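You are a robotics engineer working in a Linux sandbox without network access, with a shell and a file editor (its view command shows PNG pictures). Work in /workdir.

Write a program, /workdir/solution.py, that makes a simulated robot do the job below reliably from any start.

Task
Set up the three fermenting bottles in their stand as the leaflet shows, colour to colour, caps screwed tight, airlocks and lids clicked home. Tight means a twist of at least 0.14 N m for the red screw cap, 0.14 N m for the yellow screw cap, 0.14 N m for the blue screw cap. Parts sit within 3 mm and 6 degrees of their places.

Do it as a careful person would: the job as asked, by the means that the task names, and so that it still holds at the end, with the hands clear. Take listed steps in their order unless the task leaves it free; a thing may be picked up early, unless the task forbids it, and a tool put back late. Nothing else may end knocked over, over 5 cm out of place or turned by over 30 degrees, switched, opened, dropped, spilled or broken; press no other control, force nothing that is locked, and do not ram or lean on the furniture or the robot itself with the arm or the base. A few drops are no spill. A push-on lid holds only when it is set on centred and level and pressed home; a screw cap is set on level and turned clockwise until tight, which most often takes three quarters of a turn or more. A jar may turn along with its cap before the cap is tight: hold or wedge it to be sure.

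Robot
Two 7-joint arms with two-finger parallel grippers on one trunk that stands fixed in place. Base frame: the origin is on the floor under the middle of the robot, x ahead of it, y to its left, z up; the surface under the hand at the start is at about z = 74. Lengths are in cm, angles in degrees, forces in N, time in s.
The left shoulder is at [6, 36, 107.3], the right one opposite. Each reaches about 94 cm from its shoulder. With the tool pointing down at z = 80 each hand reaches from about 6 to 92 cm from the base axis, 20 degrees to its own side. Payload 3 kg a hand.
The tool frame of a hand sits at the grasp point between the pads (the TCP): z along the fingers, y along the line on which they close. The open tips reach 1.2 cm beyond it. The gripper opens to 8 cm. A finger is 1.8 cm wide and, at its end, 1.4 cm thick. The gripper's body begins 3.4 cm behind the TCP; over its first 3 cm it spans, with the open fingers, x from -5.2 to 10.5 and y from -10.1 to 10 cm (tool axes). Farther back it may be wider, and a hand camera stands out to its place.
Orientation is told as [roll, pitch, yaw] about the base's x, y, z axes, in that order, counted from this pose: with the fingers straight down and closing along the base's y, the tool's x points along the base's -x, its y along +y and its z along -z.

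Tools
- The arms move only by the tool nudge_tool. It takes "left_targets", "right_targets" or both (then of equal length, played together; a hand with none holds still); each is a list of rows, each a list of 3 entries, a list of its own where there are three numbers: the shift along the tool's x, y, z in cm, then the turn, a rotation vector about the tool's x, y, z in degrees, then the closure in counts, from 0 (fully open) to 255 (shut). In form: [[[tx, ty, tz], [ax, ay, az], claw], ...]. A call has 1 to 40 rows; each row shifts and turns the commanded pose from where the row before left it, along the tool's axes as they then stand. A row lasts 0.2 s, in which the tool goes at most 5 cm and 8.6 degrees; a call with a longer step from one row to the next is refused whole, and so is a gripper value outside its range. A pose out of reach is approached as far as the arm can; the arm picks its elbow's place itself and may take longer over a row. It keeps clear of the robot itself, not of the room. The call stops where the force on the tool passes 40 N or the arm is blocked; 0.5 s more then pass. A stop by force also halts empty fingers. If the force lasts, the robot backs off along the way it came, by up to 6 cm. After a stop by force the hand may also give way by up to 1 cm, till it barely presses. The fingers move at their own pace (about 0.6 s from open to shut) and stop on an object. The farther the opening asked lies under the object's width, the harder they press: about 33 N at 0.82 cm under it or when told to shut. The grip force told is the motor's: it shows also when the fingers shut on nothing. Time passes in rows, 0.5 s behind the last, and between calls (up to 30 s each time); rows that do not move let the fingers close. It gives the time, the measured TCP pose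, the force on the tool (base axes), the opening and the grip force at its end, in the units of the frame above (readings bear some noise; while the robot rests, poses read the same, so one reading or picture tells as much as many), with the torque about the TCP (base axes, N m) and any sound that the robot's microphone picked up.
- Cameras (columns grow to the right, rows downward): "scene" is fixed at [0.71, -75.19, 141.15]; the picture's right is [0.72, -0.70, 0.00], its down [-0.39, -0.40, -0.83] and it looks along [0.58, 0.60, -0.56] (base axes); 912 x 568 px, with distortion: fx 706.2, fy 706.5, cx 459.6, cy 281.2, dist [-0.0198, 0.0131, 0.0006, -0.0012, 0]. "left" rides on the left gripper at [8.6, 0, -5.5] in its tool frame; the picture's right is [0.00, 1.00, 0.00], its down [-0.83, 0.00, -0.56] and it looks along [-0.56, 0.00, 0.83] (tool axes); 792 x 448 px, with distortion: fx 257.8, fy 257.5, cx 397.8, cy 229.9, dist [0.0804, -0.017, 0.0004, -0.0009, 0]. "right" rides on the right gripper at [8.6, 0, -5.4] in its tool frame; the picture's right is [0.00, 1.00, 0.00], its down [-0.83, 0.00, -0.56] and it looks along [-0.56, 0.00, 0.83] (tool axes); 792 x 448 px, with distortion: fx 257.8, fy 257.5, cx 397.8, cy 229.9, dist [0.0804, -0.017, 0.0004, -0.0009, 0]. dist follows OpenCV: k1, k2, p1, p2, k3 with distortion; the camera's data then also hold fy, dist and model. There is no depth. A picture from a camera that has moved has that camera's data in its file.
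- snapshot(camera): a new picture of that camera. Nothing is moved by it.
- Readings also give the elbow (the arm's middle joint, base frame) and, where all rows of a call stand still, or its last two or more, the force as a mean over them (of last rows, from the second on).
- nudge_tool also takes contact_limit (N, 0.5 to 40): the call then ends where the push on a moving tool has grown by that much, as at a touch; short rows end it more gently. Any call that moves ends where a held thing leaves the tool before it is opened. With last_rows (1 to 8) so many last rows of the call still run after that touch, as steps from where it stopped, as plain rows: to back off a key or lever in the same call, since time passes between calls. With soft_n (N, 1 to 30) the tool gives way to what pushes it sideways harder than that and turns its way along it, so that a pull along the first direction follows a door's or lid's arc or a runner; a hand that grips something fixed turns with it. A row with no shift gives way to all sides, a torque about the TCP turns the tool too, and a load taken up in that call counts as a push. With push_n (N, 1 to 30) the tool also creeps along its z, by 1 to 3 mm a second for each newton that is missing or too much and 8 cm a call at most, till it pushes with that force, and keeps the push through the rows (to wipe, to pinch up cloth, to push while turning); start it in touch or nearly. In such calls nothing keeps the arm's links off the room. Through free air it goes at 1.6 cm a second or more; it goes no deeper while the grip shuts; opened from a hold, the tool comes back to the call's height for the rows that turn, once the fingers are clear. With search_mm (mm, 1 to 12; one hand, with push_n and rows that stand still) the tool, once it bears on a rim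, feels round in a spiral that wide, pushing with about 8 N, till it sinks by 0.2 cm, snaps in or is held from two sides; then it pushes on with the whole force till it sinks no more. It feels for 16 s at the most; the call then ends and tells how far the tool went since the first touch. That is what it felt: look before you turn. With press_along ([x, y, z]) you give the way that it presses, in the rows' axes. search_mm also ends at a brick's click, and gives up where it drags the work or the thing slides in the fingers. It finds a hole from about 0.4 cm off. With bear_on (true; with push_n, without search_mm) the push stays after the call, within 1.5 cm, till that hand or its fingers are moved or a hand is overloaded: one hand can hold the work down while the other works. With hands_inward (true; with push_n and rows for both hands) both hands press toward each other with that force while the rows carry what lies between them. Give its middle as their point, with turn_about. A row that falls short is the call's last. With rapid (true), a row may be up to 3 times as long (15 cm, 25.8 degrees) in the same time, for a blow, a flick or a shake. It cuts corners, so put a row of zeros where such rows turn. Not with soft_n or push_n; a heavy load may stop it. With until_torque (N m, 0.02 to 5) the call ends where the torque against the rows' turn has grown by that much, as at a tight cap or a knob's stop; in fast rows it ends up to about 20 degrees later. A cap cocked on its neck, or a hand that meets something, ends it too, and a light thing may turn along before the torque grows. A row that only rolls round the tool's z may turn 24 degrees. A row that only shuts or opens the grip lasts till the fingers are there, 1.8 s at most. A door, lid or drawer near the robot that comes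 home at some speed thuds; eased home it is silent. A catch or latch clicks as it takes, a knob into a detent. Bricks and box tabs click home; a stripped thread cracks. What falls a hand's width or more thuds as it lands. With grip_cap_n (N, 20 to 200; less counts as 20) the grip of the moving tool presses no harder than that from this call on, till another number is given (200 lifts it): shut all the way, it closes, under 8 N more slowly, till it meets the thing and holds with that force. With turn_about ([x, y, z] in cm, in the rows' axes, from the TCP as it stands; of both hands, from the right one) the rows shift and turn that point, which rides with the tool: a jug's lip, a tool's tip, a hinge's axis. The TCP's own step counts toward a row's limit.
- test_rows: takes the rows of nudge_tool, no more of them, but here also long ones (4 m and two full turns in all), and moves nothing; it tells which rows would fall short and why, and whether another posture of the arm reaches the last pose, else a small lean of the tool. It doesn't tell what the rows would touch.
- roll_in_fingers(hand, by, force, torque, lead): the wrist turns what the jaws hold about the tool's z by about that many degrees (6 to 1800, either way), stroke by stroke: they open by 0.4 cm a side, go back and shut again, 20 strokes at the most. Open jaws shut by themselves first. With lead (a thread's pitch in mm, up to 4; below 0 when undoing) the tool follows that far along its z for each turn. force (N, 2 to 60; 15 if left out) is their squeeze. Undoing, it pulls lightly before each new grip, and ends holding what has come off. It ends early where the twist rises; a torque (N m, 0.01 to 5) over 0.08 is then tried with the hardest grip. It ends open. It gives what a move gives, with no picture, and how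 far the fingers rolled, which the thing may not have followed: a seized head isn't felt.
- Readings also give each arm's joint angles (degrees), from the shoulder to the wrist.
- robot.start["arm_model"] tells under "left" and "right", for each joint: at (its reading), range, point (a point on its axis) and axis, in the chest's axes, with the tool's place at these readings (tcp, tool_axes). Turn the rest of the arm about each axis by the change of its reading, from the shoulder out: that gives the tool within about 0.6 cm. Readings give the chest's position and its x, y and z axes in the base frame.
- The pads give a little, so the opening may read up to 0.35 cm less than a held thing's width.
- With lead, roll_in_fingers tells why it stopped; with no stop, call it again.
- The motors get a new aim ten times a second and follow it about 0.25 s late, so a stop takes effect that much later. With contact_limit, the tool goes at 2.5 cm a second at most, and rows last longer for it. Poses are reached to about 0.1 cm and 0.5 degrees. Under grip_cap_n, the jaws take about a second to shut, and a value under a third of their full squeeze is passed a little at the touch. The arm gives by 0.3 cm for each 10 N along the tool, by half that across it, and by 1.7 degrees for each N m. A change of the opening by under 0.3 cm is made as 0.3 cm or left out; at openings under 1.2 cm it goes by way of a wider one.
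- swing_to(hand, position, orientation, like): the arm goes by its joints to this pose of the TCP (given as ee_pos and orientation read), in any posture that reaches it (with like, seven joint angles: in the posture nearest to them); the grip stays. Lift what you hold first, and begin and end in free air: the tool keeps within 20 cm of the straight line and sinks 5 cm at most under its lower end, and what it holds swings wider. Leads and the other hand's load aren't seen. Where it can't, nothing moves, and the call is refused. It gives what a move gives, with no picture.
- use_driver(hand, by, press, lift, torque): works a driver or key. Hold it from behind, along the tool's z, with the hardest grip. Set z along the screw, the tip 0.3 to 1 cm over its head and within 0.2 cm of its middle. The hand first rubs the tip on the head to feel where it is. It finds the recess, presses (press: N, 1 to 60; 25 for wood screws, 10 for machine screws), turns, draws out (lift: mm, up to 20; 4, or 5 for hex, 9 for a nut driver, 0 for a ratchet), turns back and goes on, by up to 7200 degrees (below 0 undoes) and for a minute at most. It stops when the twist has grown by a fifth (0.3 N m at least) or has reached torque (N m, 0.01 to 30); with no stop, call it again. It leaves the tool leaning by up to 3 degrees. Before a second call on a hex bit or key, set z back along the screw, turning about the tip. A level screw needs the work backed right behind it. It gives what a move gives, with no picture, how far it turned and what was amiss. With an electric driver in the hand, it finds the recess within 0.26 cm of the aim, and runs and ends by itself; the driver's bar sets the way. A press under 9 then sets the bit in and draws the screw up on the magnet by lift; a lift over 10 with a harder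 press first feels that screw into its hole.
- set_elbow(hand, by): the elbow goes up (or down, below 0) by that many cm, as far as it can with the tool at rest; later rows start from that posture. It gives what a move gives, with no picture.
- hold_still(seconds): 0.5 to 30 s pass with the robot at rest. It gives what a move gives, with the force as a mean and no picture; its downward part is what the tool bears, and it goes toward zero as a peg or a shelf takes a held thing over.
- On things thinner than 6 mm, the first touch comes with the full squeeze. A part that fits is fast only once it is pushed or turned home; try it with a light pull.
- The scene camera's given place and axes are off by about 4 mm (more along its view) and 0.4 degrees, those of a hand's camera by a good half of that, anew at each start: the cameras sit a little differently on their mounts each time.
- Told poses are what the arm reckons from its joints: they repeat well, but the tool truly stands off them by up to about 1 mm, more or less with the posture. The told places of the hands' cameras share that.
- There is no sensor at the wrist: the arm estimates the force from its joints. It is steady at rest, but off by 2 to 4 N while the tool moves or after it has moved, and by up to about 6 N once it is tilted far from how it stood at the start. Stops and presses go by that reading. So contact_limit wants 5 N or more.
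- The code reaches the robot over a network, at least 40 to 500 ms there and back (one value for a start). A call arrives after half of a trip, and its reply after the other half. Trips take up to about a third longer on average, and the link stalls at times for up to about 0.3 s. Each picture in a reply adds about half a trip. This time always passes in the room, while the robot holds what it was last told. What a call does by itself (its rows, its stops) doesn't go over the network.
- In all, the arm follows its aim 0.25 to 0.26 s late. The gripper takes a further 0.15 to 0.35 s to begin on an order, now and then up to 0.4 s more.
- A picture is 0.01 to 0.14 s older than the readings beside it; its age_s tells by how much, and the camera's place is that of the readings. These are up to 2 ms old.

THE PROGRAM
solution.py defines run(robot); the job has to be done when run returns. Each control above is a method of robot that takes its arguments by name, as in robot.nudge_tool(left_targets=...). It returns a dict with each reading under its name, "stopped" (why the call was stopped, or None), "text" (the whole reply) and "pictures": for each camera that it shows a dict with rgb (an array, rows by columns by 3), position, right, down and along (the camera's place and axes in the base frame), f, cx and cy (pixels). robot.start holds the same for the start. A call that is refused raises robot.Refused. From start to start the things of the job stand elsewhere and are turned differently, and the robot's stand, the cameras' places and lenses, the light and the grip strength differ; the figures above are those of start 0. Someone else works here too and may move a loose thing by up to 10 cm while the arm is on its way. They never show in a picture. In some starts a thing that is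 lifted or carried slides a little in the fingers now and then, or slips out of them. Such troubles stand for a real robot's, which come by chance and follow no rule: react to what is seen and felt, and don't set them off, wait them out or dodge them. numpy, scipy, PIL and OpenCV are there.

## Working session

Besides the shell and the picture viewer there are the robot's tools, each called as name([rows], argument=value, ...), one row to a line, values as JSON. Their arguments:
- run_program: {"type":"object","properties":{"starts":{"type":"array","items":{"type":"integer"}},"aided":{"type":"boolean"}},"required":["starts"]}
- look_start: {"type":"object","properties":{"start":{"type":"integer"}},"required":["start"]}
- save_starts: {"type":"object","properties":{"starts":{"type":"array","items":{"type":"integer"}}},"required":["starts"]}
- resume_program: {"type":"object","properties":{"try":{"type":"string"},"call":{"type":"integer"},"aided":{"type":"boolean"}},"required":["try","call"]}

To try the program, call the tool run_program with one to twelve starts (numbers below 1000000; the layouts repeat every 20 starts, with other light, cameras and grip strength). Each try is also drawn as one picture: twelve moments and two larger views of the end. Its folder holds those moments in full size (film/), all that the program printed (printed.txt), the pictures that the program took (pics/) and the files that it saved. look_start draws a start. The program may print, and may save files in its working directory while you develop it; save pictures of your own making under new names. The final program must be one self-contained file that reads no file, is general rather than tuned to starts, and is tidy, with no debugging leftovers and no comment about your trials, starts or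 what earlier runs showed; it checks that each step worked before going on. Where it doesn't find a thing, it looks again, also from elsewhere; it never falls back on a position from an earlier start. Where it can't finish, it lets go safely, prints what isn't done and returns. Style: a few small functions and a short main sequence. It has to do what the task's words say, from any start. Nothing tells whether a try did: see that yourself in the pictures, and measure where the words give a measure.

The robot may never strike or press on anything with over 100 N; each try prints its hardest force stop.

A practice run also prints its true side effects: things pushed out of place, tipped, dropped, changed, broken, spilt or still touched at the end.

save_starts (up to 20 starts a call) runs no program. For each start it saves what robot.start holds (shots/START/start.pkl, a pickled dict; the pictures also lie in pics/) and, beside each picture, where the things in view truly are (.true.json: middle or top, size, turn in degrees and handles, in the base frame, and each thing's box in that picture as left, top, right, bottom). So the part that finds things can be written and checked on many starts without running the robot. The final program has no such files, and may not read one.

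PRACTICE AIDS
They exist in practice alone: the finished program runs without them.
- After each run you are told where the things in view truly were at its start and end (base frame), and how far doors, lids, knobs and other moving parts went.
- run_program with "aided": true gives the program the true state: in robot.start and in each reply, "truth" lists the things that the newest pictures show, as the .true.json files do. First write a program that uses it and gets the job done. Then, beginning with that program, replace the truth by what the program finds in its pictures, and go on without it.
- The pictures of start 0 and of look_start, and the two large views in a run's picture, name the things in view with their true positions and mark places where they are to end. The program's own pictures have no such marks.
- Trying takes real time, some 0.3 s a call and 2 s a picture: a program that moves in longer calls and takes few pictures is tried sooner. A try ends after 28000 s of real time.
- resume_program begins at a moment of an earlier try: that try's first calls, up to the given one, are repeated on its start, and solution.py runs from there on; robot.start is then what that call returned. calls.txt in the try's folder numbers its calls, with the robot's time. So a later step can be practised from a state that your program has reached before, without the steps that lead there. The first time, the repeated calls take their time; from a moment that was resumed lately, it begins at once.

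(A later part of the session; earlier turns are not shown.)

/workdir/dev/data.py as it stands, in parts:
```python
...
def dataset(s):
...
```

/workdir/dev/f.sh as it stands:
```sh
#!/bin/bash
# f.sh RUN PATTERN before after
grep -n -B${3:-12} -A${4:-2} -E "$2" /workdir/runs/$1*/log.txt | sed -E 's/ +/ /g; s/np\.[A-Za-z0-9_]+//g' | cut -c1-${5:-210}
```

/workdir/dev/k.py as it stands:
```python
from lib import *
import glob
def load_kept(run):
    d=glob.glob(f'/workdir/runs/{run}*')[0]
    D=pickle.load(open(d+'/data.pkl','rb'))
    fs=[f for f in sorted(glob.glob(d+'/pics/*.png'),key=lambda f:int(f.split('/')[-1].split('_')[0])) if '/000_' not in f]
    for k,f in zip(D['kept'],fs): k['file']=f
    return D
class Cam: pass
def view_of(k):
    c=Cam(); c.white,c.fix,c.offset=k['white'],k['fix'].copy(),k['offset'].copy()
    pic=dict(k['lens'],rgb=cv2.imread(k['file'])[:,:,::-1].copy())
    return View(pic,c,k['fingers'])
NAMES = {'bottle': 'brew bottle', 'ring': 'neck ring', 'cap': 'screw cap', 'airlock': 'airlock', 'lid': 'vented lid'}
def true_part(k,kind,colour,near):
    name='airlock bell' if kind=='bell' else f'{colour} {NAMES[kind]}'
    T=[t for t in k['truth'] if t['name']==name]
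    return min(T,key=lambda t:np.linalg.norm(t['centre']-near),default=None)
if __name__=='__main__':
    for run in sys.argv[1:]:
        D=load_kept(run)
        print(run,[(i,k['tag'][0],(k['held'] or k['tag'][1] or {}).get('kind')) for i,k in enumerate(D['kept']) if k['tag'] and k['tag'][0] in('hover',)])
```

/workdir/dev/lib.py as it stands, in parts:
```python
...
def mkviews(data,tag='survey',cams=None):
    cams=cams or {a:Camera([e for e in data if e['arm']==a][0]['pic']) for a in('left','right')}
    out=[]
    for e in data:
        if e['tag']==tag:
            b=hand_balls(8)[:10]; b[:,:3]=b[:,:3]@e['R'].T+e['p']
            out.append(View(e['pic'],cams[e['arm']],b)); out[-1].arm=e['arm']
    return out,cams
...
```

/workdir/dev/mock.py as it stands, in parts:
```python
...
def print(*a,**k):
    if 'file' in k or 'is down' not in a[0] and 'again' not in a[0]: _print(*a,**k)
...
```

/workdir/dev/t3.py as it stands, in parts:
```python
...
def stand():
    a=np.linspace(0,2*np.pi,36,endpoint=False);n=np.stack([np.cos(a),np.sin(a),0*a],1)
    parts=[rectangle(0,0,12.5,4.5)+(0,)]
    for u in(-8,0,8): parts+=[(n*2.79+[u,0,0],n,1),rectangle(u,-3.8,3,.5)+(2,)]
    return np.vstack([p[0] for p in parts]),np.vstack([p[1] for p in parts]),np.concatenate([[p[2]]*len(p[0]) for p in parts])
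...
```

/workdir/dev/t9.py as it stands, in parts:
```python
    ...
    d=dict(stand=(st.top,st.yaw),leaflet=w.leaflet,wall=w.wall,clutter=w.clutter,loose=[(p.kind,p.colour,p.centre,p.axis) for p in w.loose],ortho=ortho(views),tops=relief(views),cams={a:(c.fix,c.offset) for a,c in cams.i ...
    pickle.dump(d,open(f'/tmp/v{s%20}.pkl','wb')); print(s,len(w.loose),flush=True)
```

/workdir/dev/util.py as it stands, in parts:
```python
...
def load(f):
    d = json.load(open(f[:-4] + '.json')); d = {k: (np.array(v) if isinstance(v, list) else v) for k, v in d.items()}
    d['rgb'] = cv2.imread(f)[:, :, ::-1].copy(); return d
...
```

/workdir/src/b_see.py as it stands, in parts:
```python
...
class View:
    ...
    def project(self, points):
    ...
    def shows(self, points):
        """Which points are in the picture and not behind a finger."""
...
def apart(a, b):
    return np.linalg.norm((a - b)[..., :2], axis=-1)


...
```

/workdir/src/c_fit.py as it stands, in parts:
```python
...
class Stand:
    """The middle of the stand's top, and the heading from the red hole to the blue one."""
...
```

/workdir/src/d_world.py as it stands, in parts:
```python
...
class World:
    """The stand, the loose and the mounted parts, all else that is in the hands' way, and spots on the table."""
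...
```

```bash
cd /workdir && cat dev/data.py; ls runs/017_start65; ls shots | head -30; ls shots/5; grep -E "^(WORLD|LOOSE)" runs/017_start65/log.txt | sed -E 's/ +/ /g; s/np\.[A-Za-z0-9_]+//g' | cut -c1-1500
```

```text
import sys,glob,pickle,numpy as np,cv2,json
sys.path.insert(0,'/workdir/dev')
from util import *
np.set_printoptions(precision=2, suppress=True, linewidth=200)
def rundir(s): return glob.glob(f'/workdir/runs/01[34]_start{s}')[0]
def dataset(s):
    d=rundir(s); data=pickle.load(open(d+'/data.pkl','rb'))
    fs=[f for f in sorted(glob.glob(d+'/pics/*.png'),key=lambda f:int(f.split('/')[-1].split('_')[0])) if '/000_' not in f]
    assert len(fs)==len(data)
    truth=[]
    for f,e in zip(fs,data):
        e['pic']={k:(np.array(v) if isinstance(v,(list,tuple)) else v) for k,v in e['pic'].items()}
        e['pic']['rgb']=cv2.imread(f)[:,:,::-1].copy()
        for t in e['truth']:
            if not any(u['name']==t['name'] and np.linalg.norm(np.subtract(u['centre'],t['centre']))<1 for u in truth): truth.append(t)
    return data,truth
if __name__=='__main__':
    for s in range(20,40):
        data,truth=dataset(s)
        names=[t['name'] for t in truth]
        print(s,len(truth),[n for n in ('blue screw cap','blue airlock','blue vented lid') if n not in names], [n for n in names if not any(k in n for k in('bottle','ring','cap','airlock','lid'))])
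    print(data[0]['pic'].keys(), truth[0])
calls.txt
data.pkl
film
film.png
log.txt
pics
printed.txt
solution.py
0
1
10
11
12
13
14
15
16
17
18
19
2
3
4
5
6
7
8
9
pics
start.pkl
WORLD Stand(top=array([ 40.11, -15.06, 77. ]), yaw=(117.256547643679), score=0.0) [0.97, 0.97] [(array([ 0.04, -0.01, -0.54, 0.01, 0.12, 0.09]), array([0.02, 0.02, 0.07])), (array([-0.12, 0.13, -0.02, -0.13, -0.02, 0.36]), array([-0.02, -0.02, 0.01]))] [ 60.38 -43. 74. 62.1 0. 74. ] [80. 80.] 18 cpu 17.060264168
LOOSE [('blue lid', [45.5, -41.7, 75.0], , (0.96)), ('yellow lid', [35.6, -47.8, 75.0], , (0.95)), ('red lid', [47.1, -34.6, 75.0], , (0.93)), ('red ring', [58.1, 11.4, 74.5], , (0.91)), ('blue ring', [49.9, 13.4, 74.5], , (0.91)), ('blue airlock', [54.5, -30.9, 75.5], , (0.89)), ('blue bottle', [55.5, -3.2, 80.3], , (0.88)), ('blue cap', [31.3, 25.8, 75.1], , (0.88)), ('yellow bottle', [69.1, 16.7, 80.3], , (0.86)), ('red cap', [42.7, 11.0, 75.2], , (0.86)), ('red bottle', [55.0, -22.2, 80.3], , (0.85)), ('yellow cap', [40.6, 17.6, 75.2], , (0.84)), ('yellow airlock', [60.2, -70.7, 75.5], , (0.87)), ('red airlock', [68.1, -65.5, 75.5], , (0.87)), ('white bell', [50.5, -54.2, 75.6], , (0.82)), ('yellow ring', [54.6, -12.7, 74.5], , (0.76)), ('white bell', [33.9, 72.0, 75.6], , (0.64)), ('white bell', [56.4, 65.4, 75.6], , (0.61))]
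LOOSE [('blue lid', [45.5, -41.7, 75.0], , (0.96)), ('yellow lid', [35.5, -47.9, 75.0], , (0.94)), ('blue airlock', [54.5, -31.0, 75.5], , (0.93)), ('red lid', [47.0, -34.6, 75.0], , (0.9)), ('red airlock', [54.1, -7.3, 75.5], , (0.87)), ('white bell', [50.5, -54.2, 75.6], , (0.82)), ('white bell', [31.8, 28.4, 74.9], , (0.66)), ('white bell', [58.2, 86.3, 74.9], , (0.83))]
LOOSE [('blue lid', [45.5, -41.6, 75.0], , (0.95)), ('yellow lid', [35.5, -47.9, 75.0], , (0.93)), ('red lid', [47.0, -34.6, 75.0], , (0.9)), ('white bell', [37.7, 29.1, 74.9], , (0.65)), ('white bell', [32.5, 28.0, 74.9], , (0.62))]
LOOSE [('yellow lid', [35.5, -47.8, 75.0], , (0.96)), ('blue lid', [45.5, -41.6, 75.0], , (0.94)), ('red lid', [47.1, -34.5, 75.0], , (0.92)), ('white bell', [38.6, -32.4, 75.6], , (0.85)), ('white bell', [37.9, -23.5, 74.9], , (0.63))]
LOOSE [('blue lid', [45.5, -41.6, 75.0], , (0.95)), ('yellow lid', [35.5, -47.9, 75.0], , (0.95)), ('red lid', [47.1, -34.6, 75.0], , (0.89)), ('white bell', [32.2, 28.0, 74.9], , (0.67))]
LOOSE [('blue lid', [45.5, -41.7, 75.0], , (0.95)), ('yellow lid', [35.6, -47.8, 75.0], , (0.94)), ('red lid', [47.1, -34.6, 75.0], , (0.92)), ('white bell', [37.9, -23.4, 74.9], , (0.62))]
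LOOSE [('blue lid', [45.5, -41.7, 75.0], , (0.95)), ('yellow lid', [35.5, -48.0, 75.0], , (0.94)), ('red lid', [47.1, -34.6, 75.0], , (0.93)), ('white bell', [42.0, 86.4, 74.9], , (0.84))]
LOOSE [('blue lid', [45.5, -41.7, 75.0], , (0.95)), ('yellow lid', [35.5, -47.9, 75.0], , (0.94)), ('red lid', [47.0, -34.6, 75.0], , (0.89)), ('white bell', [32.8, 28.4, 75.6], , (0.64))]
LOOSE [('blue lid', [45.5, -41.7, 75.0], , (0.95)), ('red lid', [47.0, -34.5, 75.0], , (0.9)), ('white bell', [28.4, 43.5, 74.9], , (0.68))]
LOOSE [('blue lid', [45.5, -41.6, 75.0], , (0.94)), ('red lid', [47.1, -34.6, 75.0], , (0.94)), ('white bell', [32.4, 29.4, 74.9], , (0.67))]
```

```bash
cd /workdir/dev && cat > sv.py <<'E'
# unified survey sets: views, world, truth
from k import *
import os
def survey_set(s):
    if s<40:
        data,truth=dataset(s); views,cams=mkviews(data); W=pickle.load(open(f'/tmp/v{s%20}.pkl','rb'))
        for a,c in cams.items(): c.fix,c.offset=W['cams'][a]
    else:
        run=sorted(glob.glob(f'/workdir/runs/0*_start{s}'))[0].split('/')[-1]
        D=load_kept(run); W=D['world']; views=[]; truth=[]
        for k in D['kept'][:8]:
            k=dict(k); k['fix'],k['offset']=W['cams'][k['side']]; k['fingers']=k['fingers']; views.append(view_of(k)); views[-1].arm=k['side']
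        for k in D['kept'][:20]:
            for t in k['truth']:
                if not any(u['name']==t['name'] and np.linalg.norm(np.subtract(u['centre'],t['centre']))<1 for u in truth): truth.append(t)
    return views,World(Stand(*W['stand']),W['leaflet'],W['wall']),truth,W
SETS=list(range(20,40))+[60,61,62,64,65,67,68,73,75,77]
if __name__=='__main__':
    rows=[]
    for s in SETS:
        views,w,truth,W=survey_set(s)
        B=[np.array(t['centre']) for t in truth if t['name']=='airlock bell']
        got=[p[2] for p in W['loose'] if p[0]=='bell']
        print(s,'leaflet',w.leaflet[:,1],w.leaflet[:,0].mean().round(),'stand',w.stand.top[:2].round(),len(B),[(b[:2].round().tolist(),bool(min([apart(b,g) for g in got]+[9])<1)) for b in B])
        if s in(65,67,61,73):
          for b in B:
            vs=sorted((v for v in views if v.shows(b)),key=lambda v:np.linalg.norm(v.eye-b))[:4]; row=[]
            for v in vs:
                c=v.project(b); row.append(cv2.resize(cv2.getRectSubPix(v.lens['rgb'],(56,56),tuple(map(float,c))),None,fx=3,fy=3,interpolation=cv2.INTER_CUBIC))
            row+= [row[0]*0]*(4-len(row)); rows.append(np.hstack(row))
    rows+=[rows[0]*0]*(len(rows)%2)
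    cv2.imwrite('/tmp/b.png',np.hstack([np.vstack(rows[:len(rows)//2]),np.vstack(rows[len(rows)//2:])])[:,:,::-1])
E
export OMP_NUM_THREADS=1; python sv.py
```

```text
20 leaflet [-27.5  16.5] 78.0 stand [66.  1.] 3 [([73.0, -16.0], True), ([53.0, -8.0], True), ([76.0, -55.0], True)]
21 leaflet [-19.  25.] 73.0 stand [57.  4.] 3 [([50.0, -25.0], True), ([58.0, -28.0], True), ([41.0, -16.0], True)]
22 leaflet [-20.   23.5] 76.0 stand [61.  4.] 3 [([64.0, 17.0], True), ([69.0, -7.0], True), ([54.0, -39.0], True)]
23 leaflet [-28.   15.5] 78.0 stand [ 61. -14.] 3 [([69.0, -54.0], True), ([66.0, -36.0], True), ([64.0, -24.0], True)]
24 leaflet [-21.  23.] 71.0 stand [55. -7.] 3 [([56.0, -24.0], True), ([55.0, -40.0], True), ([49.0, -22.0], True)]
25 leaflet [-43.   0.] 61.0 stand [ 40. -15.] 3 [([35.0, -65.0], True), ([50.0, -54.0], True), ([39.0, -32.0], True)]
26 leaflet [-28.  16.] 78.0 stand [59.  4.] 3 [([69.0, -13.0], True), ([66.0, -32.0], True), ([64.0, -5.0], True)]
27 leaflet [-38.   6.] 72.0 stand [ 57. -16.] 3 [([41.0, -31.0], True), ([51.0, -52.0], True), ([57.0, -49.0], True)]
28 leaflet [-33.5   9. ] 77.0 stand [ 61. -10.] 3 [([47.0, -38.0], True), ([55.0, -29.0], True), ([54.0, -33.0], True)]
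29 leaflet [-23.5  20. ] 77.0 stand [59. -1.] 3 [([64.0, -21.0], True), ([58.0, -31.0], True), ([46.0, -24.0], True)]
30 leaflet [-19.  25.] 77.0 stand [61.  4.] 3 [([55.0, -13.0], True), ([53.0, -7.0], True), ([48.0, -19.0], True)]
31 leaflet [-24.   19.5] 76.0 stand [61. -4.] 3 [([53.0, -27.0], True), ([50.0, -20.0], True), ([72.0, -19.0], True)]
32 leaflet [-23.   20.5] 72.0 stand [53. -3.] 3 [([54.0, -26.0], True), ([45.0, -35.0], True), ([50.0, -37.0], True)]
33 leaflet [-27.5  16. ] 66.0 stand [ 46. -12.] 3 [([70.0, -48.0], True), ([54.0, -33.0], True), ([62.0, -6.0], True)]
34 leaflet [-32.5  10.5] 68.0 stand [ 50. -11.] 3 [([45.0, -29.0], True), ([70.0, -36.0], True), ([44.0, -50.0], True)]
35 leaflet [-32.5  10.5] 72.0 stand [ 57. -12.] 3 [([60.0, -34.0], True), ([48.0, -42.0], True), ([76.0, -46.0], True)]
36 leaflet [-18.  26.] 72.0 stand [58.  3.] 3 [([55.0, -20.0], True), ([43.0, -3.0], True), ([49.0, -27.0], True)]
37 leaflet [-42.    1.5] 62.0 stand [ 47. -20.] 3 [([56.0, -33.0], True), ([50.0, -56.0], True), ([51.0, -48.0], True)]
38 leaflet [-22.5  21. ] 72.0 stand [56.  5.] 3 [([74.0, -44.0], True), ([68.0, -22.0], True), ([42.0, -6.0], True)]
39 leaflet [-38.    5.5] 68.0 stand [50. -5.] 3 [([53.0, -16.0], True), ([44.0, -22.0], True), ([60.0, -32.0], True)]
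60 leaflet [-27.  16.] 78.0 stand [66.  1.] 3 [([73.0, -16.0], True), ([53.0, -8.0], True), ([76.0, -55.0], True)]
61 leaflet [-18.5  24.5] 73.0 stand [57.  4.] 3 [([50.0, -25.0], True), ([58.0, -28.0], True), ([41.0, -16.0], True)]
62 leaflet [-20.   23.5] 76.0 stand [61.  4.] 3 [([64.0, 17.0], True), ([69.0, -7.0], True), ([54.0, -39.0], True)]
64 leaflet [-21.   22.5] 71.0 stand [55. -7.] 3 [([56.0, -24.0], True), ([55.0, -40.0], True), ([49.0, -22.0], True)]
65 leaflet [-43.   0.] 61.0 stand [ 40. -15.] 3 [([35.0, -65.0], False), ([50.0, -54.0], True), ([39.0, -32.0], False)]
67 leaflet [-38.    5.5] 72.0 stand [ 57. -16.] 3 [([41.0, -31.0], False), ([51.0, -52.0], True), ([57.0, -49.0], True)]
68 leaflet [-34.   9.] 77.0 stand [ 62. -10.] 3 [([47.0, -38.0], True), ([55.0, -29.0], True), ([54.0, -33.0], True)]
73 leaflet [-27.5  15.5] 66.0 stand [ 46. -12.] 3 [([70.0, -48.0], True), ([54.0, -33.0], True), ([62.0, -6.0], True)]
75 leaflet [-33.  11.] 72.0 stand [ 57. -12.] 3 [([60.0, -34.0], True), ([48.0, -42.0], True), ([76.0, -46.0], True)]
77 leaflet [-41.5   1.5] 61.0 stand [ 47. -20.] 3 [([56.0, -33.0], True), ([50.0, -56.0], True), ([51.0, -48.0], True)]
```

View /tmp/b.png

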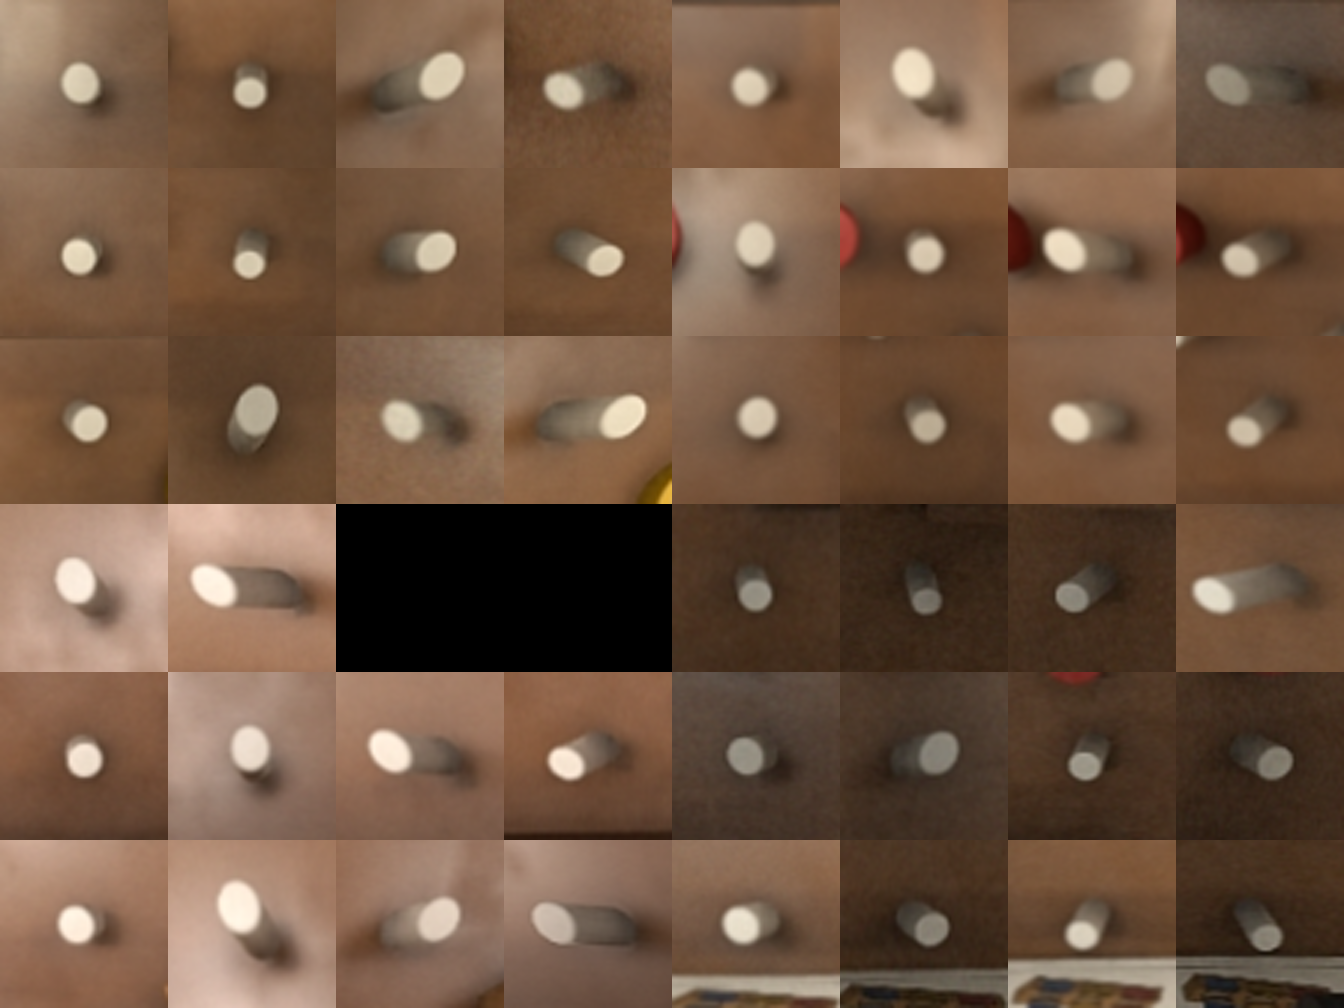

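```bash
cd /workdir && dev/f.sh 017_start77 "slipped" 12 8 260; echo; dev/f.sh 017_start75 "shifted too far" 22 16 260; grep -h "^HELD" runs/017*/log.txt | sed -E 's/ +/ /g' | awk '{print}' | python3 -c "
import sys,re
for l in sys.stdin:
    m=re.search(r'HELD (\S+) \[(.*?)\] (\S+)',l); v=[float(x) for x in m.group(2).split()]
    if max(map(abs,v))>0.3 or abs(float(m.group(3)))>3: print(l.strip())
"
```

```text
74- #86 163.4 r [ 37.94 -49.95 110.01 0. 0. 0.1 ] miss [-0.06 0.05 0.01] F [-2.2 -0.7 -2.2] w 5.61 
75-FETCH yellow bottle [67.99 20.81 80.3 ] left [ 67.99 20.81 85.3 0. 0. -50. ] 0.05
76- #89 166.0 l [ 38.03 49.92 109.99 0.1 -0.1 0. ] miss [-0.07 0.06 0.01] F [ 1.1 -0.7 -0.4] w 4.2 
77- #91 173.6 l [ 59.98 20.88 99.16 0. 0. -49.9 ] miss [-0.02 0.08 0.16] F [-0.2 -1.3 -0.6] w 4.2 
78- #92 176.3 l [ 67.99 20.87 91.45 0. 0. -49.9 ] miss [-0.01 0.07 0.15] F [-0.7 -0.1 -0.1] w 4.2 
79- picture 21
80-FIT yellow bottle moved [-0.11 -0.06 -0. ] scores 0.77 0.73 fine-rough [ 0.03 0.1 -0. ] az 0.0 132.0 true-est [ 0.02 -0.05 0. ] tilt 0 yaw -6.0
81- #94 177.7 l [ 67.84 20.83 90.39 -0.1 0. -49.9 ] miss [-0.04 0.08 0.09] F [-0.1 1. 1. ] w 4.2 
82- #95 181.1 l [ 67.89 20.83 85.35 -0.1 0. -49.9 ] miss [0.01 0.08 0.05] F [ 0.5 -1.5 -1. ] w 4.2 c 
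83- #96 182.9 l [ 67.88 20.83 85.32 0. -0.1 -49.9 ] miss [-0. 0.08 0.02] F [ 0.3 -1.7 -1. ] w 2.9 
84-PICKED yellow bottle true-est [-0.02 -0.08 0. ] tilt 0 yaw -6.0 
85- #97 184.4 l [ 67.95 20.79 89.44 0. -0.1 -49.9 ] miss [ 0.07 0.04 -1.86] F [-0.5 -1.3 0.1] w 0.0 stopped in row 5 (left hand): the held thing left the tool; the commanded pose is now the measured one true-est [ 0.01 -0.04 -4.12] tilt 0 yaw -5.0
86:FAILED the yellow bottle slipped out of the fingers
87- #98 185.8 l [ 67.96 20.79 89.45 0. -0.1 -49.9 ] miss [0.01 0. 0.01] F [-1. 0.1 -0.1] w 2.99 
88- #99 187.7 l [ 67.94 20.84 95.44 0. -0.1 -49.9 ] miss [-0.01 0.05 0. ] F [ 0.5 0.4 -2. ] w 2.99 
89- picture 22
90- #102 190.9 l [ 60.02 20.8 98.95 0. 0. -49.9 ] miss [ 0.02 -0. -0.05] F [-0.2 0.1 -0.3] w 2.99 
91- #103 193.6 l [ 37.97 50. 110.06 -0.1 -0.2 0.1 ] miss [-0.03 0. 0.06] F [-0.9 0.5 0.7] w 2.99 
92- #104 195.4 l [ 37.95 49.97 110.03 -0.1 -0.1 0.1 ] miss [-0.04 -0.03 0.01] F [-0.2 -0.4 -0.1] w 8.01 
93- picture 23
94- #106 197.2 r [ 37.95 -49.98 110.01 -0.1 0. 0.1 ] miss [-0.03 0. 0.01] F [-0.2 2.1 0.3] w 8.01 

323- #304 557.6 l [ 50.06 27.88 103.97 0. 12. 18.7 ] miss [ 0.06 -0.09 -0.03] F [ 1.7 -1.2 -0.2] w 3.54 true-est [ 0.25 0.09 -0.64] tilt 0 yaw 90.0
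324- #305 560.7 l [ 50.12 -11.9 104.09 0. -78.2 0.3 ] miss [ 0.12 -0.14 0.09] F [ 2.5 -0.5 -0.9] w 3.54 true-est [ 0.55 -0.1 0.41] tilt 90 yaw 90.0
325- #306 564.1 l [ 57.04 -11.85 90.84 -0.1 -78.1 0. ] miss [ 0.14 -0.09 0.04] F [ 2.8 -2.4 0.3] w 3.54 true-est [ 0.53 -0.15 0.36] tilt 90 yaw 90.0
326-HOVER yellow cap true-est [ 0.53 -0.15 0.36] tilt 90 yaw 90.0 seat true-est [ 0.67 -0.24 3.9 ] tilt 90 yaw 90.0
327- picture 54
328-HELD 0.52 [-0.05 -0.04 0.6 ] 0.1 true-est [-0.07 -0.01 0.43] tilt 90 yaw 90.0
329-SEAT 0.59 [ 0.01 0.1 -0.17]
330- #308 566.0 l [ 56.43 -11.73 89.32 0.2 -78.1 -0.3 ] miss [ 0.12 -0.11 0.01] F [ 3.8 -1.2 0.2] w 3.54 true-est [-0.06 -0.13 0.45] tilt 90 yaw 90.0
331- #309 567.5 l [ 56.39 -11.76 88.75 -0.1 -78.1 0. ] miss [ 0.08 -0.14 1.52] F [ 2.4 -0.8 -0.3] w 3.54 c stopped in row 4 (left hand): the force on the tool changed by as much as was asked; the commanded pose now lies on the row's line, as far along as th tr
332- #310 568.8 l [ 56.44 -11.73 88.73 0.1 -78.1 -0.2 ] miss [ 0.13 -0.11 1.5 ] F [ 2. -1.5 0.4] w 3.54 c stopped in row 2 (left hand): the force on the tool changed by as much as was asked; the commanded pose now lies on the row's line, as far along as th tru
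333- #311 569.9 l [ 56.43 -11.71 90.73 0.1 -78.1 -0.1 ] miss [ 0.12 -0.09 0.02] F [ 2.7 -2.4 -2. ] w 3.54 true-est [-0.06 -0.05 0.54] tilt 97 yaw 93.0
334-HOVER yellow cap true-est [-0.06 -0.05 0.54] tilt 97 yaw 93.0 seat true-est [ 0.07 -0.04 3.9 ] tilt 97 yaw 93.0
335- picture 55
336-HELD 0.51 [-0.14 -0.03 -0.07] 0.0 true-est [-0.02 -0.02 0.39] tilt 97 yaw 93.0
337-SEAT 0.65 [ 0.02 0.16 -0.16]
338- #313 571.8 l [ 56.41 -11.52 89.17 0.1 -78.1 -0.2 ] miss [0.06 0. 0.01] F [ 2.8 -1.4 0.8] w 3.54 true-est [ 0. -0.01 0.35] tilt 97 yaw 93.0
339- #314 573.3 l [ 56.44 -11.53 88.72 -1.2 -78.3 1.1 ] miss [ 0.09 -0.01 1.64] F [ 2.7 -0.6 1.2] w 3.54 c stopped in row 4 (left hand): the force on the tool changed by as much as was asked; the commanded pose now lies on the row's line, as far along as th tr
340- #315 574.5 l [ 56.45 -11.52 88.7 0.1 -78. 0. ] miss [0.1 0. 1.62] F [ 1.6 -2.2 -0.2] w 3.54 c stopped in row 2 (left hand): the force on the tool changed by as much as was asked; the commanded pose now lies on the row's line, as far along as th true-est [
341- #316 575.6 l [ 56.44 -11.54 90.56 0.1 -78. 0. ] miss [ 0.09 -0.02 -0. ] F [ 2.9 -1.6 -2.5] w 3.54 true-est [-0.03 -0.09 0.36] tilt 99 yaw 94.0
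342-HOVER yellow cap true-est [-0.03 -0.09 0.36] tilt 99 yaw 94.0 seat true-est [0.07 0.06 3.7 ] tilt 99 yaw 94.0
343- picture 56
344-HELD 0.48 [-0.09 -0.03 -0.03] -0.1 true-est [-0.02 -0.07 0.27] tilt 99 yaw 94.0
345:FAILED the yellow cap has shifted too far in the fingers
346- picture 57
347- #319 578.1 r [ 37.9 -49.94 109.98 -0.2 -0.3 0. ] miss [-0.09 0.02 -0.02] F [-0.2 -1.6 1.1] w 7.99 
348- #320 580.1 l [ 56.45 -11.48 96.56 -0.1 -78. 0.1 ] miss [ 0.07 0.05 -0. ] F [ 0.1 -2. -0.3] w 3.54 true-est [-0.04 -0.05 0.36] tilt 99 yaw 94.0
349- picture 58
350- #324 592.7 l [ 56.44 -11.5 99. 0. -77.9 0. ] miss [0.04 0.01 0. ] F [ 1.3 -1.8 -2.6] w 3.54 true-est [-0.03 -0.03 0.42] tilt 99 yaw 94.0
351- #325 597.5 l [ 60.05 20.1 98.86 -0.2 12. -60.1 ] miss [ 0.07 -0.09 -0.14] F [-0.4 -3.5 -1.5] w 3.54 true-est [ 0.23 -0.21 0.03] tilt 9 yaw 14.0
352- #326 601.6 l [ 59.99 20.05 79.19 -0.1 11.6 -60. ] miss [ 0.01 -0.14 -0.15] F [ 0. -2.7 -1. ] w 3.54 true-est [ 0.18 -0.26 0.1 ] tilt 10 yaw 14.0
353- #327 603.8 l [ 59.99 20.06 76.39 -0.1 11.7 -60.1 ] miss [ 0.01 -0.13 -0.15] F [ 0.9 -2.9 -0.6] w 3.54 c true-est [ 0.18 -0.27 0.1 ] tilt 10 yaw 14.0
354- #328 604.7 l [ 60.02 19.94 76.38 -0.1 11.7 -60.1 ] miss [ 0.03 -0.12 -0.01] F [ 0.8 -1.3 1.8] w 3.54 true-est [ 0.25 -0.25 0.01] tilt 9 yaw 14.0
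355- #329 605.9 l [ 59.99 19.94 76.26 -0.1 11.7 -60.1 ] miss [ 0. -0.12 -0.13] F [ 1.1 -2. -0.9] w 4.83 
356- #330 608.0 l [ 60.04 19.91 82.31 -0.1 11.7 -60.1 ] miss [ 0.05 -0.15 -0.08] F [ 2.3 -2.2 -0.7] w 4.83 
357- #332 612.0 l [ 60.05 19.92 98.88 0. 11.7 -60.1 ] miss [ 0.05 -0.1 -0.12] F [-0.4 -3.4 0.2] w 4.83 
358- #333 615.2 l [ 38.08 49.96 109.88 0.1 -0.1 -0.1 ] miss [ 0.08 -0.04 -0.12] F [-0.1 -2.3 -1.4] w 4.83 
359- #334 617.4 l [ 38.01 50. 109.86 0.1 -0.1 -0.1 ] miss [-0.02 0.01 -0.1 ] F [ 0.9 -3.5 -1.7] w 7.99 
360- #335 618.9 l [ 40.04 33.99 109.91 0.1 15.1 0.2 ] miss [ 0.04 -0.01 -0.09] F [ 1. -1.3 -2. ] w 7.99 
361- picture 59
HELD 0.81 [-0.1 -0. -0.08] -5.6 true-est [-0.12 0.05 -0.01] tilt 4 yaw 53.0
HELD 0.8 [ 0.13 -0.1 -0.04] 6.2 true-est [-0.06 0.14 -0.05] tilt 0 yaw -135.0
HELD 0.63 [-0.33 -0.08 0.32] 0.3 true-est [0.02 0.4 0.1 ] tilt 0 yaw 27.0
HELD 0.68 [ 0.25 -0.05 -0.31] -0.1 true-est [ 0.06 0.09 -0.05] tilt 1 yaw 26.0
HELD 0.83 [ 0.08 -0.02 -0. ] -6.5 true-est [ 0.01 0.13 -0.09] tilt 6 yaw 108.0
HELD 0.78 [ 0.07 0.02 -0.03] -6.9 ?
HELD 0.71 [ 0.24 0. -0.2 ] -4.7 true-est [ 0.07 0.21 -0.2 ] tilt 3 yaw -105.0
HELD 0.52 [-0.05 -0.04 0.6 ] 0.1 true-est [-0.07 -0.01 0.43] tilt 90 yaw 90.0
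HELD 0.78 [-0.12 -0.02 0.01] -5.6 true-est [0.05 0.08 0.08] tilt 4 yaw 124.0
HELD 0.89 [-0.19 -0.02 0.39] -0.0 true-est [-0.06 -0.06 0.22] tilt 0 yaw -74.0
```

```bash
cd /workdir && grep -nE "^(FAILED|LOOSE|FETCH|SHIFT|FIT|PICKED)" runs/017_start75/log.txt | sed -E 's/ +/ /g; s/np\.True_/LYING/g; s/np\.[A-Za-z0-9_]+//g' | cut -c1-900 | sed -n 1,60p
```

```text
54:LOOSE [('red lid', [67.8, -11.7, 75.0], , (0.95)), ('blue lid', [42.9, -10.4, 75.0], , (0.94)), ('yellow lid', [67.5, -30.7, 75.0], , (0.93)), ('blue airlock', [63.9, -42.1, 75.5], LYING, (0.92)), ('red bottle', [75.5, 19.5, 80.3], , (0.89)), ('white bell', [60.1, -34.4, 75.5], , (0.89)), ('white bell', [76.6, -46.3, 75.6], , (0.89)), ('blue ring', [44.8, 11.4, 74.5], , (0.88)), ('red airlock', [54.9, -47.9, 75.5], LYING, (0.87)), ('yellow airlock', [74.0, -37.7, 75.5], LYING, (0.87)), ('white bell', [47.5, -42.0, 75.6], , (0.86)), ('red cap', [58.3, 29.5, 75.2], , (0.84)), ('red ring', [55.2, 16.3, 74.5], , (0.83)), ('blue cap', [51.9, 26.9, 75.2], , (0.82)), ('yellow ring', [44.2, 29.9, 74.5], , (0.82)), ('yellow bottle', [68.1, 28.7, 80.3], , (0.81)), ('blue bottle', [52.4, 7.7, 80.3], , (0.77)), ('yellow cap', [77.6, 28.1, 75.1], , (0.73))]
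55:SHIFT red lid [ 67.76 -11.7 75. ] right [ 67.76 -11.7 75.55 0. 0. 20. ] 0.6431429925449458
60:FIT red lid moved [ 2.18 -0.24 -0. ] scores 0.0 0.18 fine-rough [-0.03 -0.02 -0. ] az 0.0 -145.0 true-est [-2.54 6.33 0. ] tilt 0 yaw -177.0
61:FAILED the red lid is not where it was
88:LOOSE [('red lid', [67.5, -5.7, 75.0], , (0.95)), ('blue lid', [42.9, -10.4, 75.0], , (0.94)), ('yellow lid', [67.5, -30.7, 75.0], , (0.93)), ('blue airlock', [63.9, -42.1, 75.5], LYING, (0.92)), ('white bell', [76.5, -46.3, 75.6], , (0.9)), ('red bottle', [75.5, 19.6, 80.3], , (0.9)), ('white bell', [60.1, -34.4, 75.5], , (0.9)), ('blue ring', [44.8, 11.5, 74.5], , (0.88)), ('red airlock', [54.9, -48.0, 75.5], LYING, (0.87)), ('yellow airlock', [74.1, -37.7, 75.5], LYING, (0.87)), ('white bell', [47.5, -42.0, 75.6], , (0.86)), ('red cap', [58.3, 29.4, 75.2], , (0.83)), ('red ring', [55.2, 16.3, 74.5], , (0.82)), ('blue cap', [51.9, 27.0, 75.2], , (0.82)), ('yellow ring', [44.1, 29.9, 74.5], , (0.82)), ('yellow bottle', [68.1, 28.7, 80.3], , (0.8)), ('blue bottle', [52.4, 7.8, 80.3], , (0.78)), ('yellow cap', [77.1, 27.9, 75.8], LYING, (0.75))]
89:SHIFT red lid [67.47 -5.73 75. ] right [67.47 -5.73 75.55 0. 0. 20. ] 0.44807447499109565
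94:FIT red lid moved [ 0. -0. -0.] scores 0.97 0.88 fine-rough [ 0. -0. -0.] az 0.0 12.0 true-est [-0.07 0.13 0. ] tilt 0 yaw -177.0
98:PICKED red lid true-est [-0.05 0.08 0. ] tilt 0 yaw -177.0 
109:FETCH yellow bottle [68.09 28.71 80.3 ] left [ 68.09 28.71 85.3 0. 0. -50. ] 0.01
114:FIT yellow bottle moved [-0.1 -0.14 0. ] scores 0.71 0.74 fine-rough [0.04 0.02 0. ] az 0.0 134.0 true-est [-0.09 0.12 -0. ] tilt 0 yaw 151.0
118:PICKED yellow bottle true-est [-0.19 0.12 -0. ] tilt 0 yaw 151.0 
137:FETCH red bottle [75.54 19.58 80.3 ] left [ 75.54 19.58 85.3 0. 0. -60. ] 0.06
143:FIT red bottle moved [-0.13 -0.14 0. ] scores 0.87 0.79 fine-rough [0.01 0.02 0. ] az 0.0 112.0 true-est [-0.11 0.16 -0. ] tilt 0 yaw -98.0
147:PICKED red bottle true-est [-0.11 0.16 -0. ] tilt 0 yaw -99.0 
168:FETCH blue bottle [52.41 7.84 80.3 ] right [52.41 7.84 85.3 0. 0. 80. ] 0.04
173:FIT blue bottle moved [0. 0.02 0. ] scores 0.84 0.71 fine-rough [0. 0.02 0. ] az 0.0 -119.0 true-est [-0.11 -0.06 -0. ] tilt 0 yaw -96.0
177:PICKED blue bottle true-est [-0.03 -0.08 -0. ] tilt 0 yaw -96.0 
199:FETCH yellow ring [44.13 29.93 74.5 ] left [ 44.13 29.93 75.45 0. 0. -50. ] 0.11
204:FIT yellow ring moved [ 0.03 -0.09 -0. ] scores 0.9 0.93 fine-rough [ 0.03 -0.09 -0. ] az 0.0 -57.0 true-est [-0.06 0.07 0. ] tilt 0 yaw -179.0
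208:PICKED yellow ring true-est [-0.17 0.06 -0. ] tilt 0 yaw -179.0 
229:FETCH red ring [55.17 16.29 74.5 ] right [55.17 16.29 75.45 0. 0. 90. ] 0.06
234:FIT red ring moved [ 0.1 0.05 -0. ] scores 0.91 0.94 fine-rough [-0.05 0.05 -0. ] az 0.0 -9.0 true-est [-0.07 0.06 0. ] tilt 0 yaw -58.0
238:PICKED red ring true-est [-0.01 0.06 -0. ] tilt 0 yaw -58.0 
257:FETCH blue ring [44.79 11.49 74.5 ] right [ 44.79 11.49 75.45 0. 0. 100. ] 0.03
263:FIT blue ring moved [ 0.04 -0.1 -0. ] scores 0.91 0.97 fine-rough [ 0.04 -0.1 -0. ] az 0.0 -79.0 true-est [-0.13 0.02 0. ] tilt 0 yaw -65.0
267:PICKED blue ring true-est [ 0.01 0.12 -0. ] tilt 0 yaw -65.0 
312:FETCH yellow cap [77.14 27.9 75.85] left [77.15 27.9 76.34 0. 12. 20. ] 2.32
317:FIT yellow cap moved [ 0.21 0.07 -0. ] scores 0.72 0.55 fine-rough [ 0.05 0.01 -0. ] az 20.0 19.0 true-est [ 0.15 0.23 -0.75] tilt 0 yaw 89.0
321:PICKED yellow cap true-est [ 0.23 0.09 -0.65] tilt 0 yaw 90.0 
345:FAILED the yellow cap has shifted too far in the fingers
378:LOOSE [('blue lid', [42.9, -10.3, 75.0], , (0.94)), ('red lid', [63.8, 8.1, 75.0], , (0.94)), ('blue airlock', [63.9, -42.0, 75.5], LYING, (0.92)), ('yellow lid', [67.5, -30.7, 75.0], , (0.89)), ('white bell', [76.5, -46.3, 75.5], , (0.89)), ('white bell', [60.1, -34.3, 75.6], , (0.87)), ('white bell', [47.4, -42.0, 75.6], , (0.87)), ('yellow airlock', [74.0, -37.6, 75.5], LYING, (0.87)), ('red airlock', [54.9, -47.9, 75.5], LYING, (0.87)), ('red cap', [58.2, 29.4, 75.2], , (0.85)), ('blue cap', [51.8, 27.0, 75.2], , (0.83)), ('yellow cap', [60.2, 19.5, 75.2], , (0.79))]
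379:FETCH yellow cap [60.23 19.54 75.15] left [ 60.23 19.54 75.55 0. 0. -60. ] 0.02
384:FIT yellow cap moved [ 0.06 -0.08 -0. ] scores 0.89 0.94 fine-rough [ 0.06 -0.08 -0. ] az 0.0 -88.0 true-est [-0.08 0.04 -0.05] tilt 0 yaw 13.0
388:PICKED yellow cap true-est [-0.09 0.04 0.05] tilt 0 yaw 13.0 
476:FETCH red cap [58.2 29.45 75.15] left [ 58.2 29.45 75.55 0. 0. -10. ] 0.13
482:FIT red cap moved [ 0.02 -0.08 0. ] scores 0.89 0.91 fine-rough [ 0.02 -0.08 0. ] az 0.0 -72.0 true-est [-0.12 0.03 -0.05] tilt 0 yaw 104.0
486:PICKED red cap true-est [-0.12 -0.07 0.05] tilt 0 yaw 104.0 
573:FAILED the red cap is not screwed down
600:LOOSE [('blue lid', [42.9, -10.3, 75.0], , (0.95)), ('red lid', [63.8, 8.1, 75.0], , (0.92)), ('blue airlock', [63.9, -42.0, 75.5], LYING, (0.92)), ('white bell', [60.0, -34.3, 75.6], , (0.9)), ('white bell', [76.5, -46.2, 75.5], , (0.89)), ('yellow lid', [67.5, -30.6, 75.0], , (0.89)), ('white bell', [47.4, -41.9, 75.5], , (0.88)), ('red airlock', [54.9, -47.9, 75.5], LYING, (0.88)), ('yellow airlock', [74.0, -37.6, 75.5], LYING, (0.87)), ('blue cap', [51.8, 27.0, 75.2], , (0.83))]
707:FETCH blue cap [51.78 26.98 75.15] left [ 51.78 26.98 75.55 0. 0. -60. ] 0.12
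712:FIT blue cap moved [ 0.07 -0.04 -0. ] scores 0.87 0.9 fine-rough [-0.02 0.12 -0. ] az 0.0 -86.0 ?
716:PICKED blue cap ? 
806:FETCH yellow airlock [ 74.02 -37.59 75.5 ] right [ 74.37 -38.2 75.56 0. -12. 120. ] 2.69
811:FIT yellow airlock moved [ 0.17 -0.08 0. ] scores 0.94 0.84 fine-rough [-0.07 0.03 0. ] az -60.0 -66.0 true-est [ 0.02 0.07 -0. ] tilt 90 yaw 114.0
815:PICKED yellow airlock true-est [ 0.03 0.08 -0. ] tilt 90 yaw -156.0 
820:FAILED the right arm did not get where it was sent
851:LOOSE [('blue lid', [42.9, -10.3, 75.0], , (0.95)), ('red lid', [63.9, 8.1, 75.0], , (0.93)), ('blue airlock', [63.9, -42.0, 75.5], LYING, (0.92)), ('yellow lid', [67.6, -30.6, 75.0], , (0.89)), ('white bell', [60.1, -34.3, 75.6], , (0.89)), ('yellow airlock', [48.0, 19.7, 75.5], LYING, (0.88)), ('red airlock', [54.9, -47.9, 75.5], LYING, (0.87)), ('white bell', [76.5, -46.2, 75.6], , (0.87)), ('white bell', [47.5, -42.0, 75.5], , (0.86))]
852:FETCH yellow airlock [48. 19.72 75.5 ] left [ 48.35 19.11 75.64 0. 20. -60. ] 1.35
857:FIT yellow airlock moved [ 0.02 -0.08 -0. ] scores 0.92 0.85 fine-rough [ 0.02 -0.08 -0. ] az -60.0 -60.0 true-est [-0.02 0.06 0. ] tilt 90 yaw -150.0
861:PICKED yellow airlock true-est [-0.06 -0.01 -0. ] tilt 91 yaw -148.0 
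887:FETCH red airlock [ 54.92 -47.91 75.5 ] right [ 55.57 -47.67 75.56 0. 12. 20. ] 1.43
892:FIT red airlock moved [ 0.09 -0.04 0. ] scores 0.86 0.86 fine-rough [0.04 0.1 0. ] az 20.0 20.0 true-est [-0.11 0.05 -0. ] tilt 90 yaw -160.0
896:PICKED red airlock true-est [-0.1 0.02 0. ] tilt 90 yaw 123.0 
927:SHIFT blue airlock [ 63.91 -42.02 75.5 ] right [ 63.91 -42.02 75.5 0. 0. -10. ] 0.6317159504992933
933:FIT blue airlock moved [ 0.08 -0.14 0. ] scores 0.9 0.85 fine-rough [-0.07 0.06 0. ] az -100.0 -103.0 ?
937:FAILED something is in the way of the blue airlock
964:LOOSE [('blue lid', [42.9, -10.3, 75.0], , (0.95)), ('blue airlock', [63.9, -42.1, 75.5], LYING, (0.92)), ('red lid', [64.0, 8.1, 75.0], , (0.92)), ('white bell', [76.5, -46.3, 75.6], , (0.91)), ('yellow lid', [67.6, -30.7, 75.0], , (0.89)), ('white bell', [60.1, -34.3, 75.6], , (0.89)), ('white bell', [47.5, -42.0, 75.5], , (0.87))]
965:SHIFT blue airlock [ 63.91 -42.07 75.5 ] right [ 63.91 -42.07 75.56 0. -12. -10. ] 0.7253206270499348
970:FIT blue airlock moved [ 0.09 -0.05 0. ] scores 0.92 0.82 fine-rough [-0.12 0. 0. ] az -100.0 -103.0 ?
974:FAILED something is in the way of the blue airlock
```

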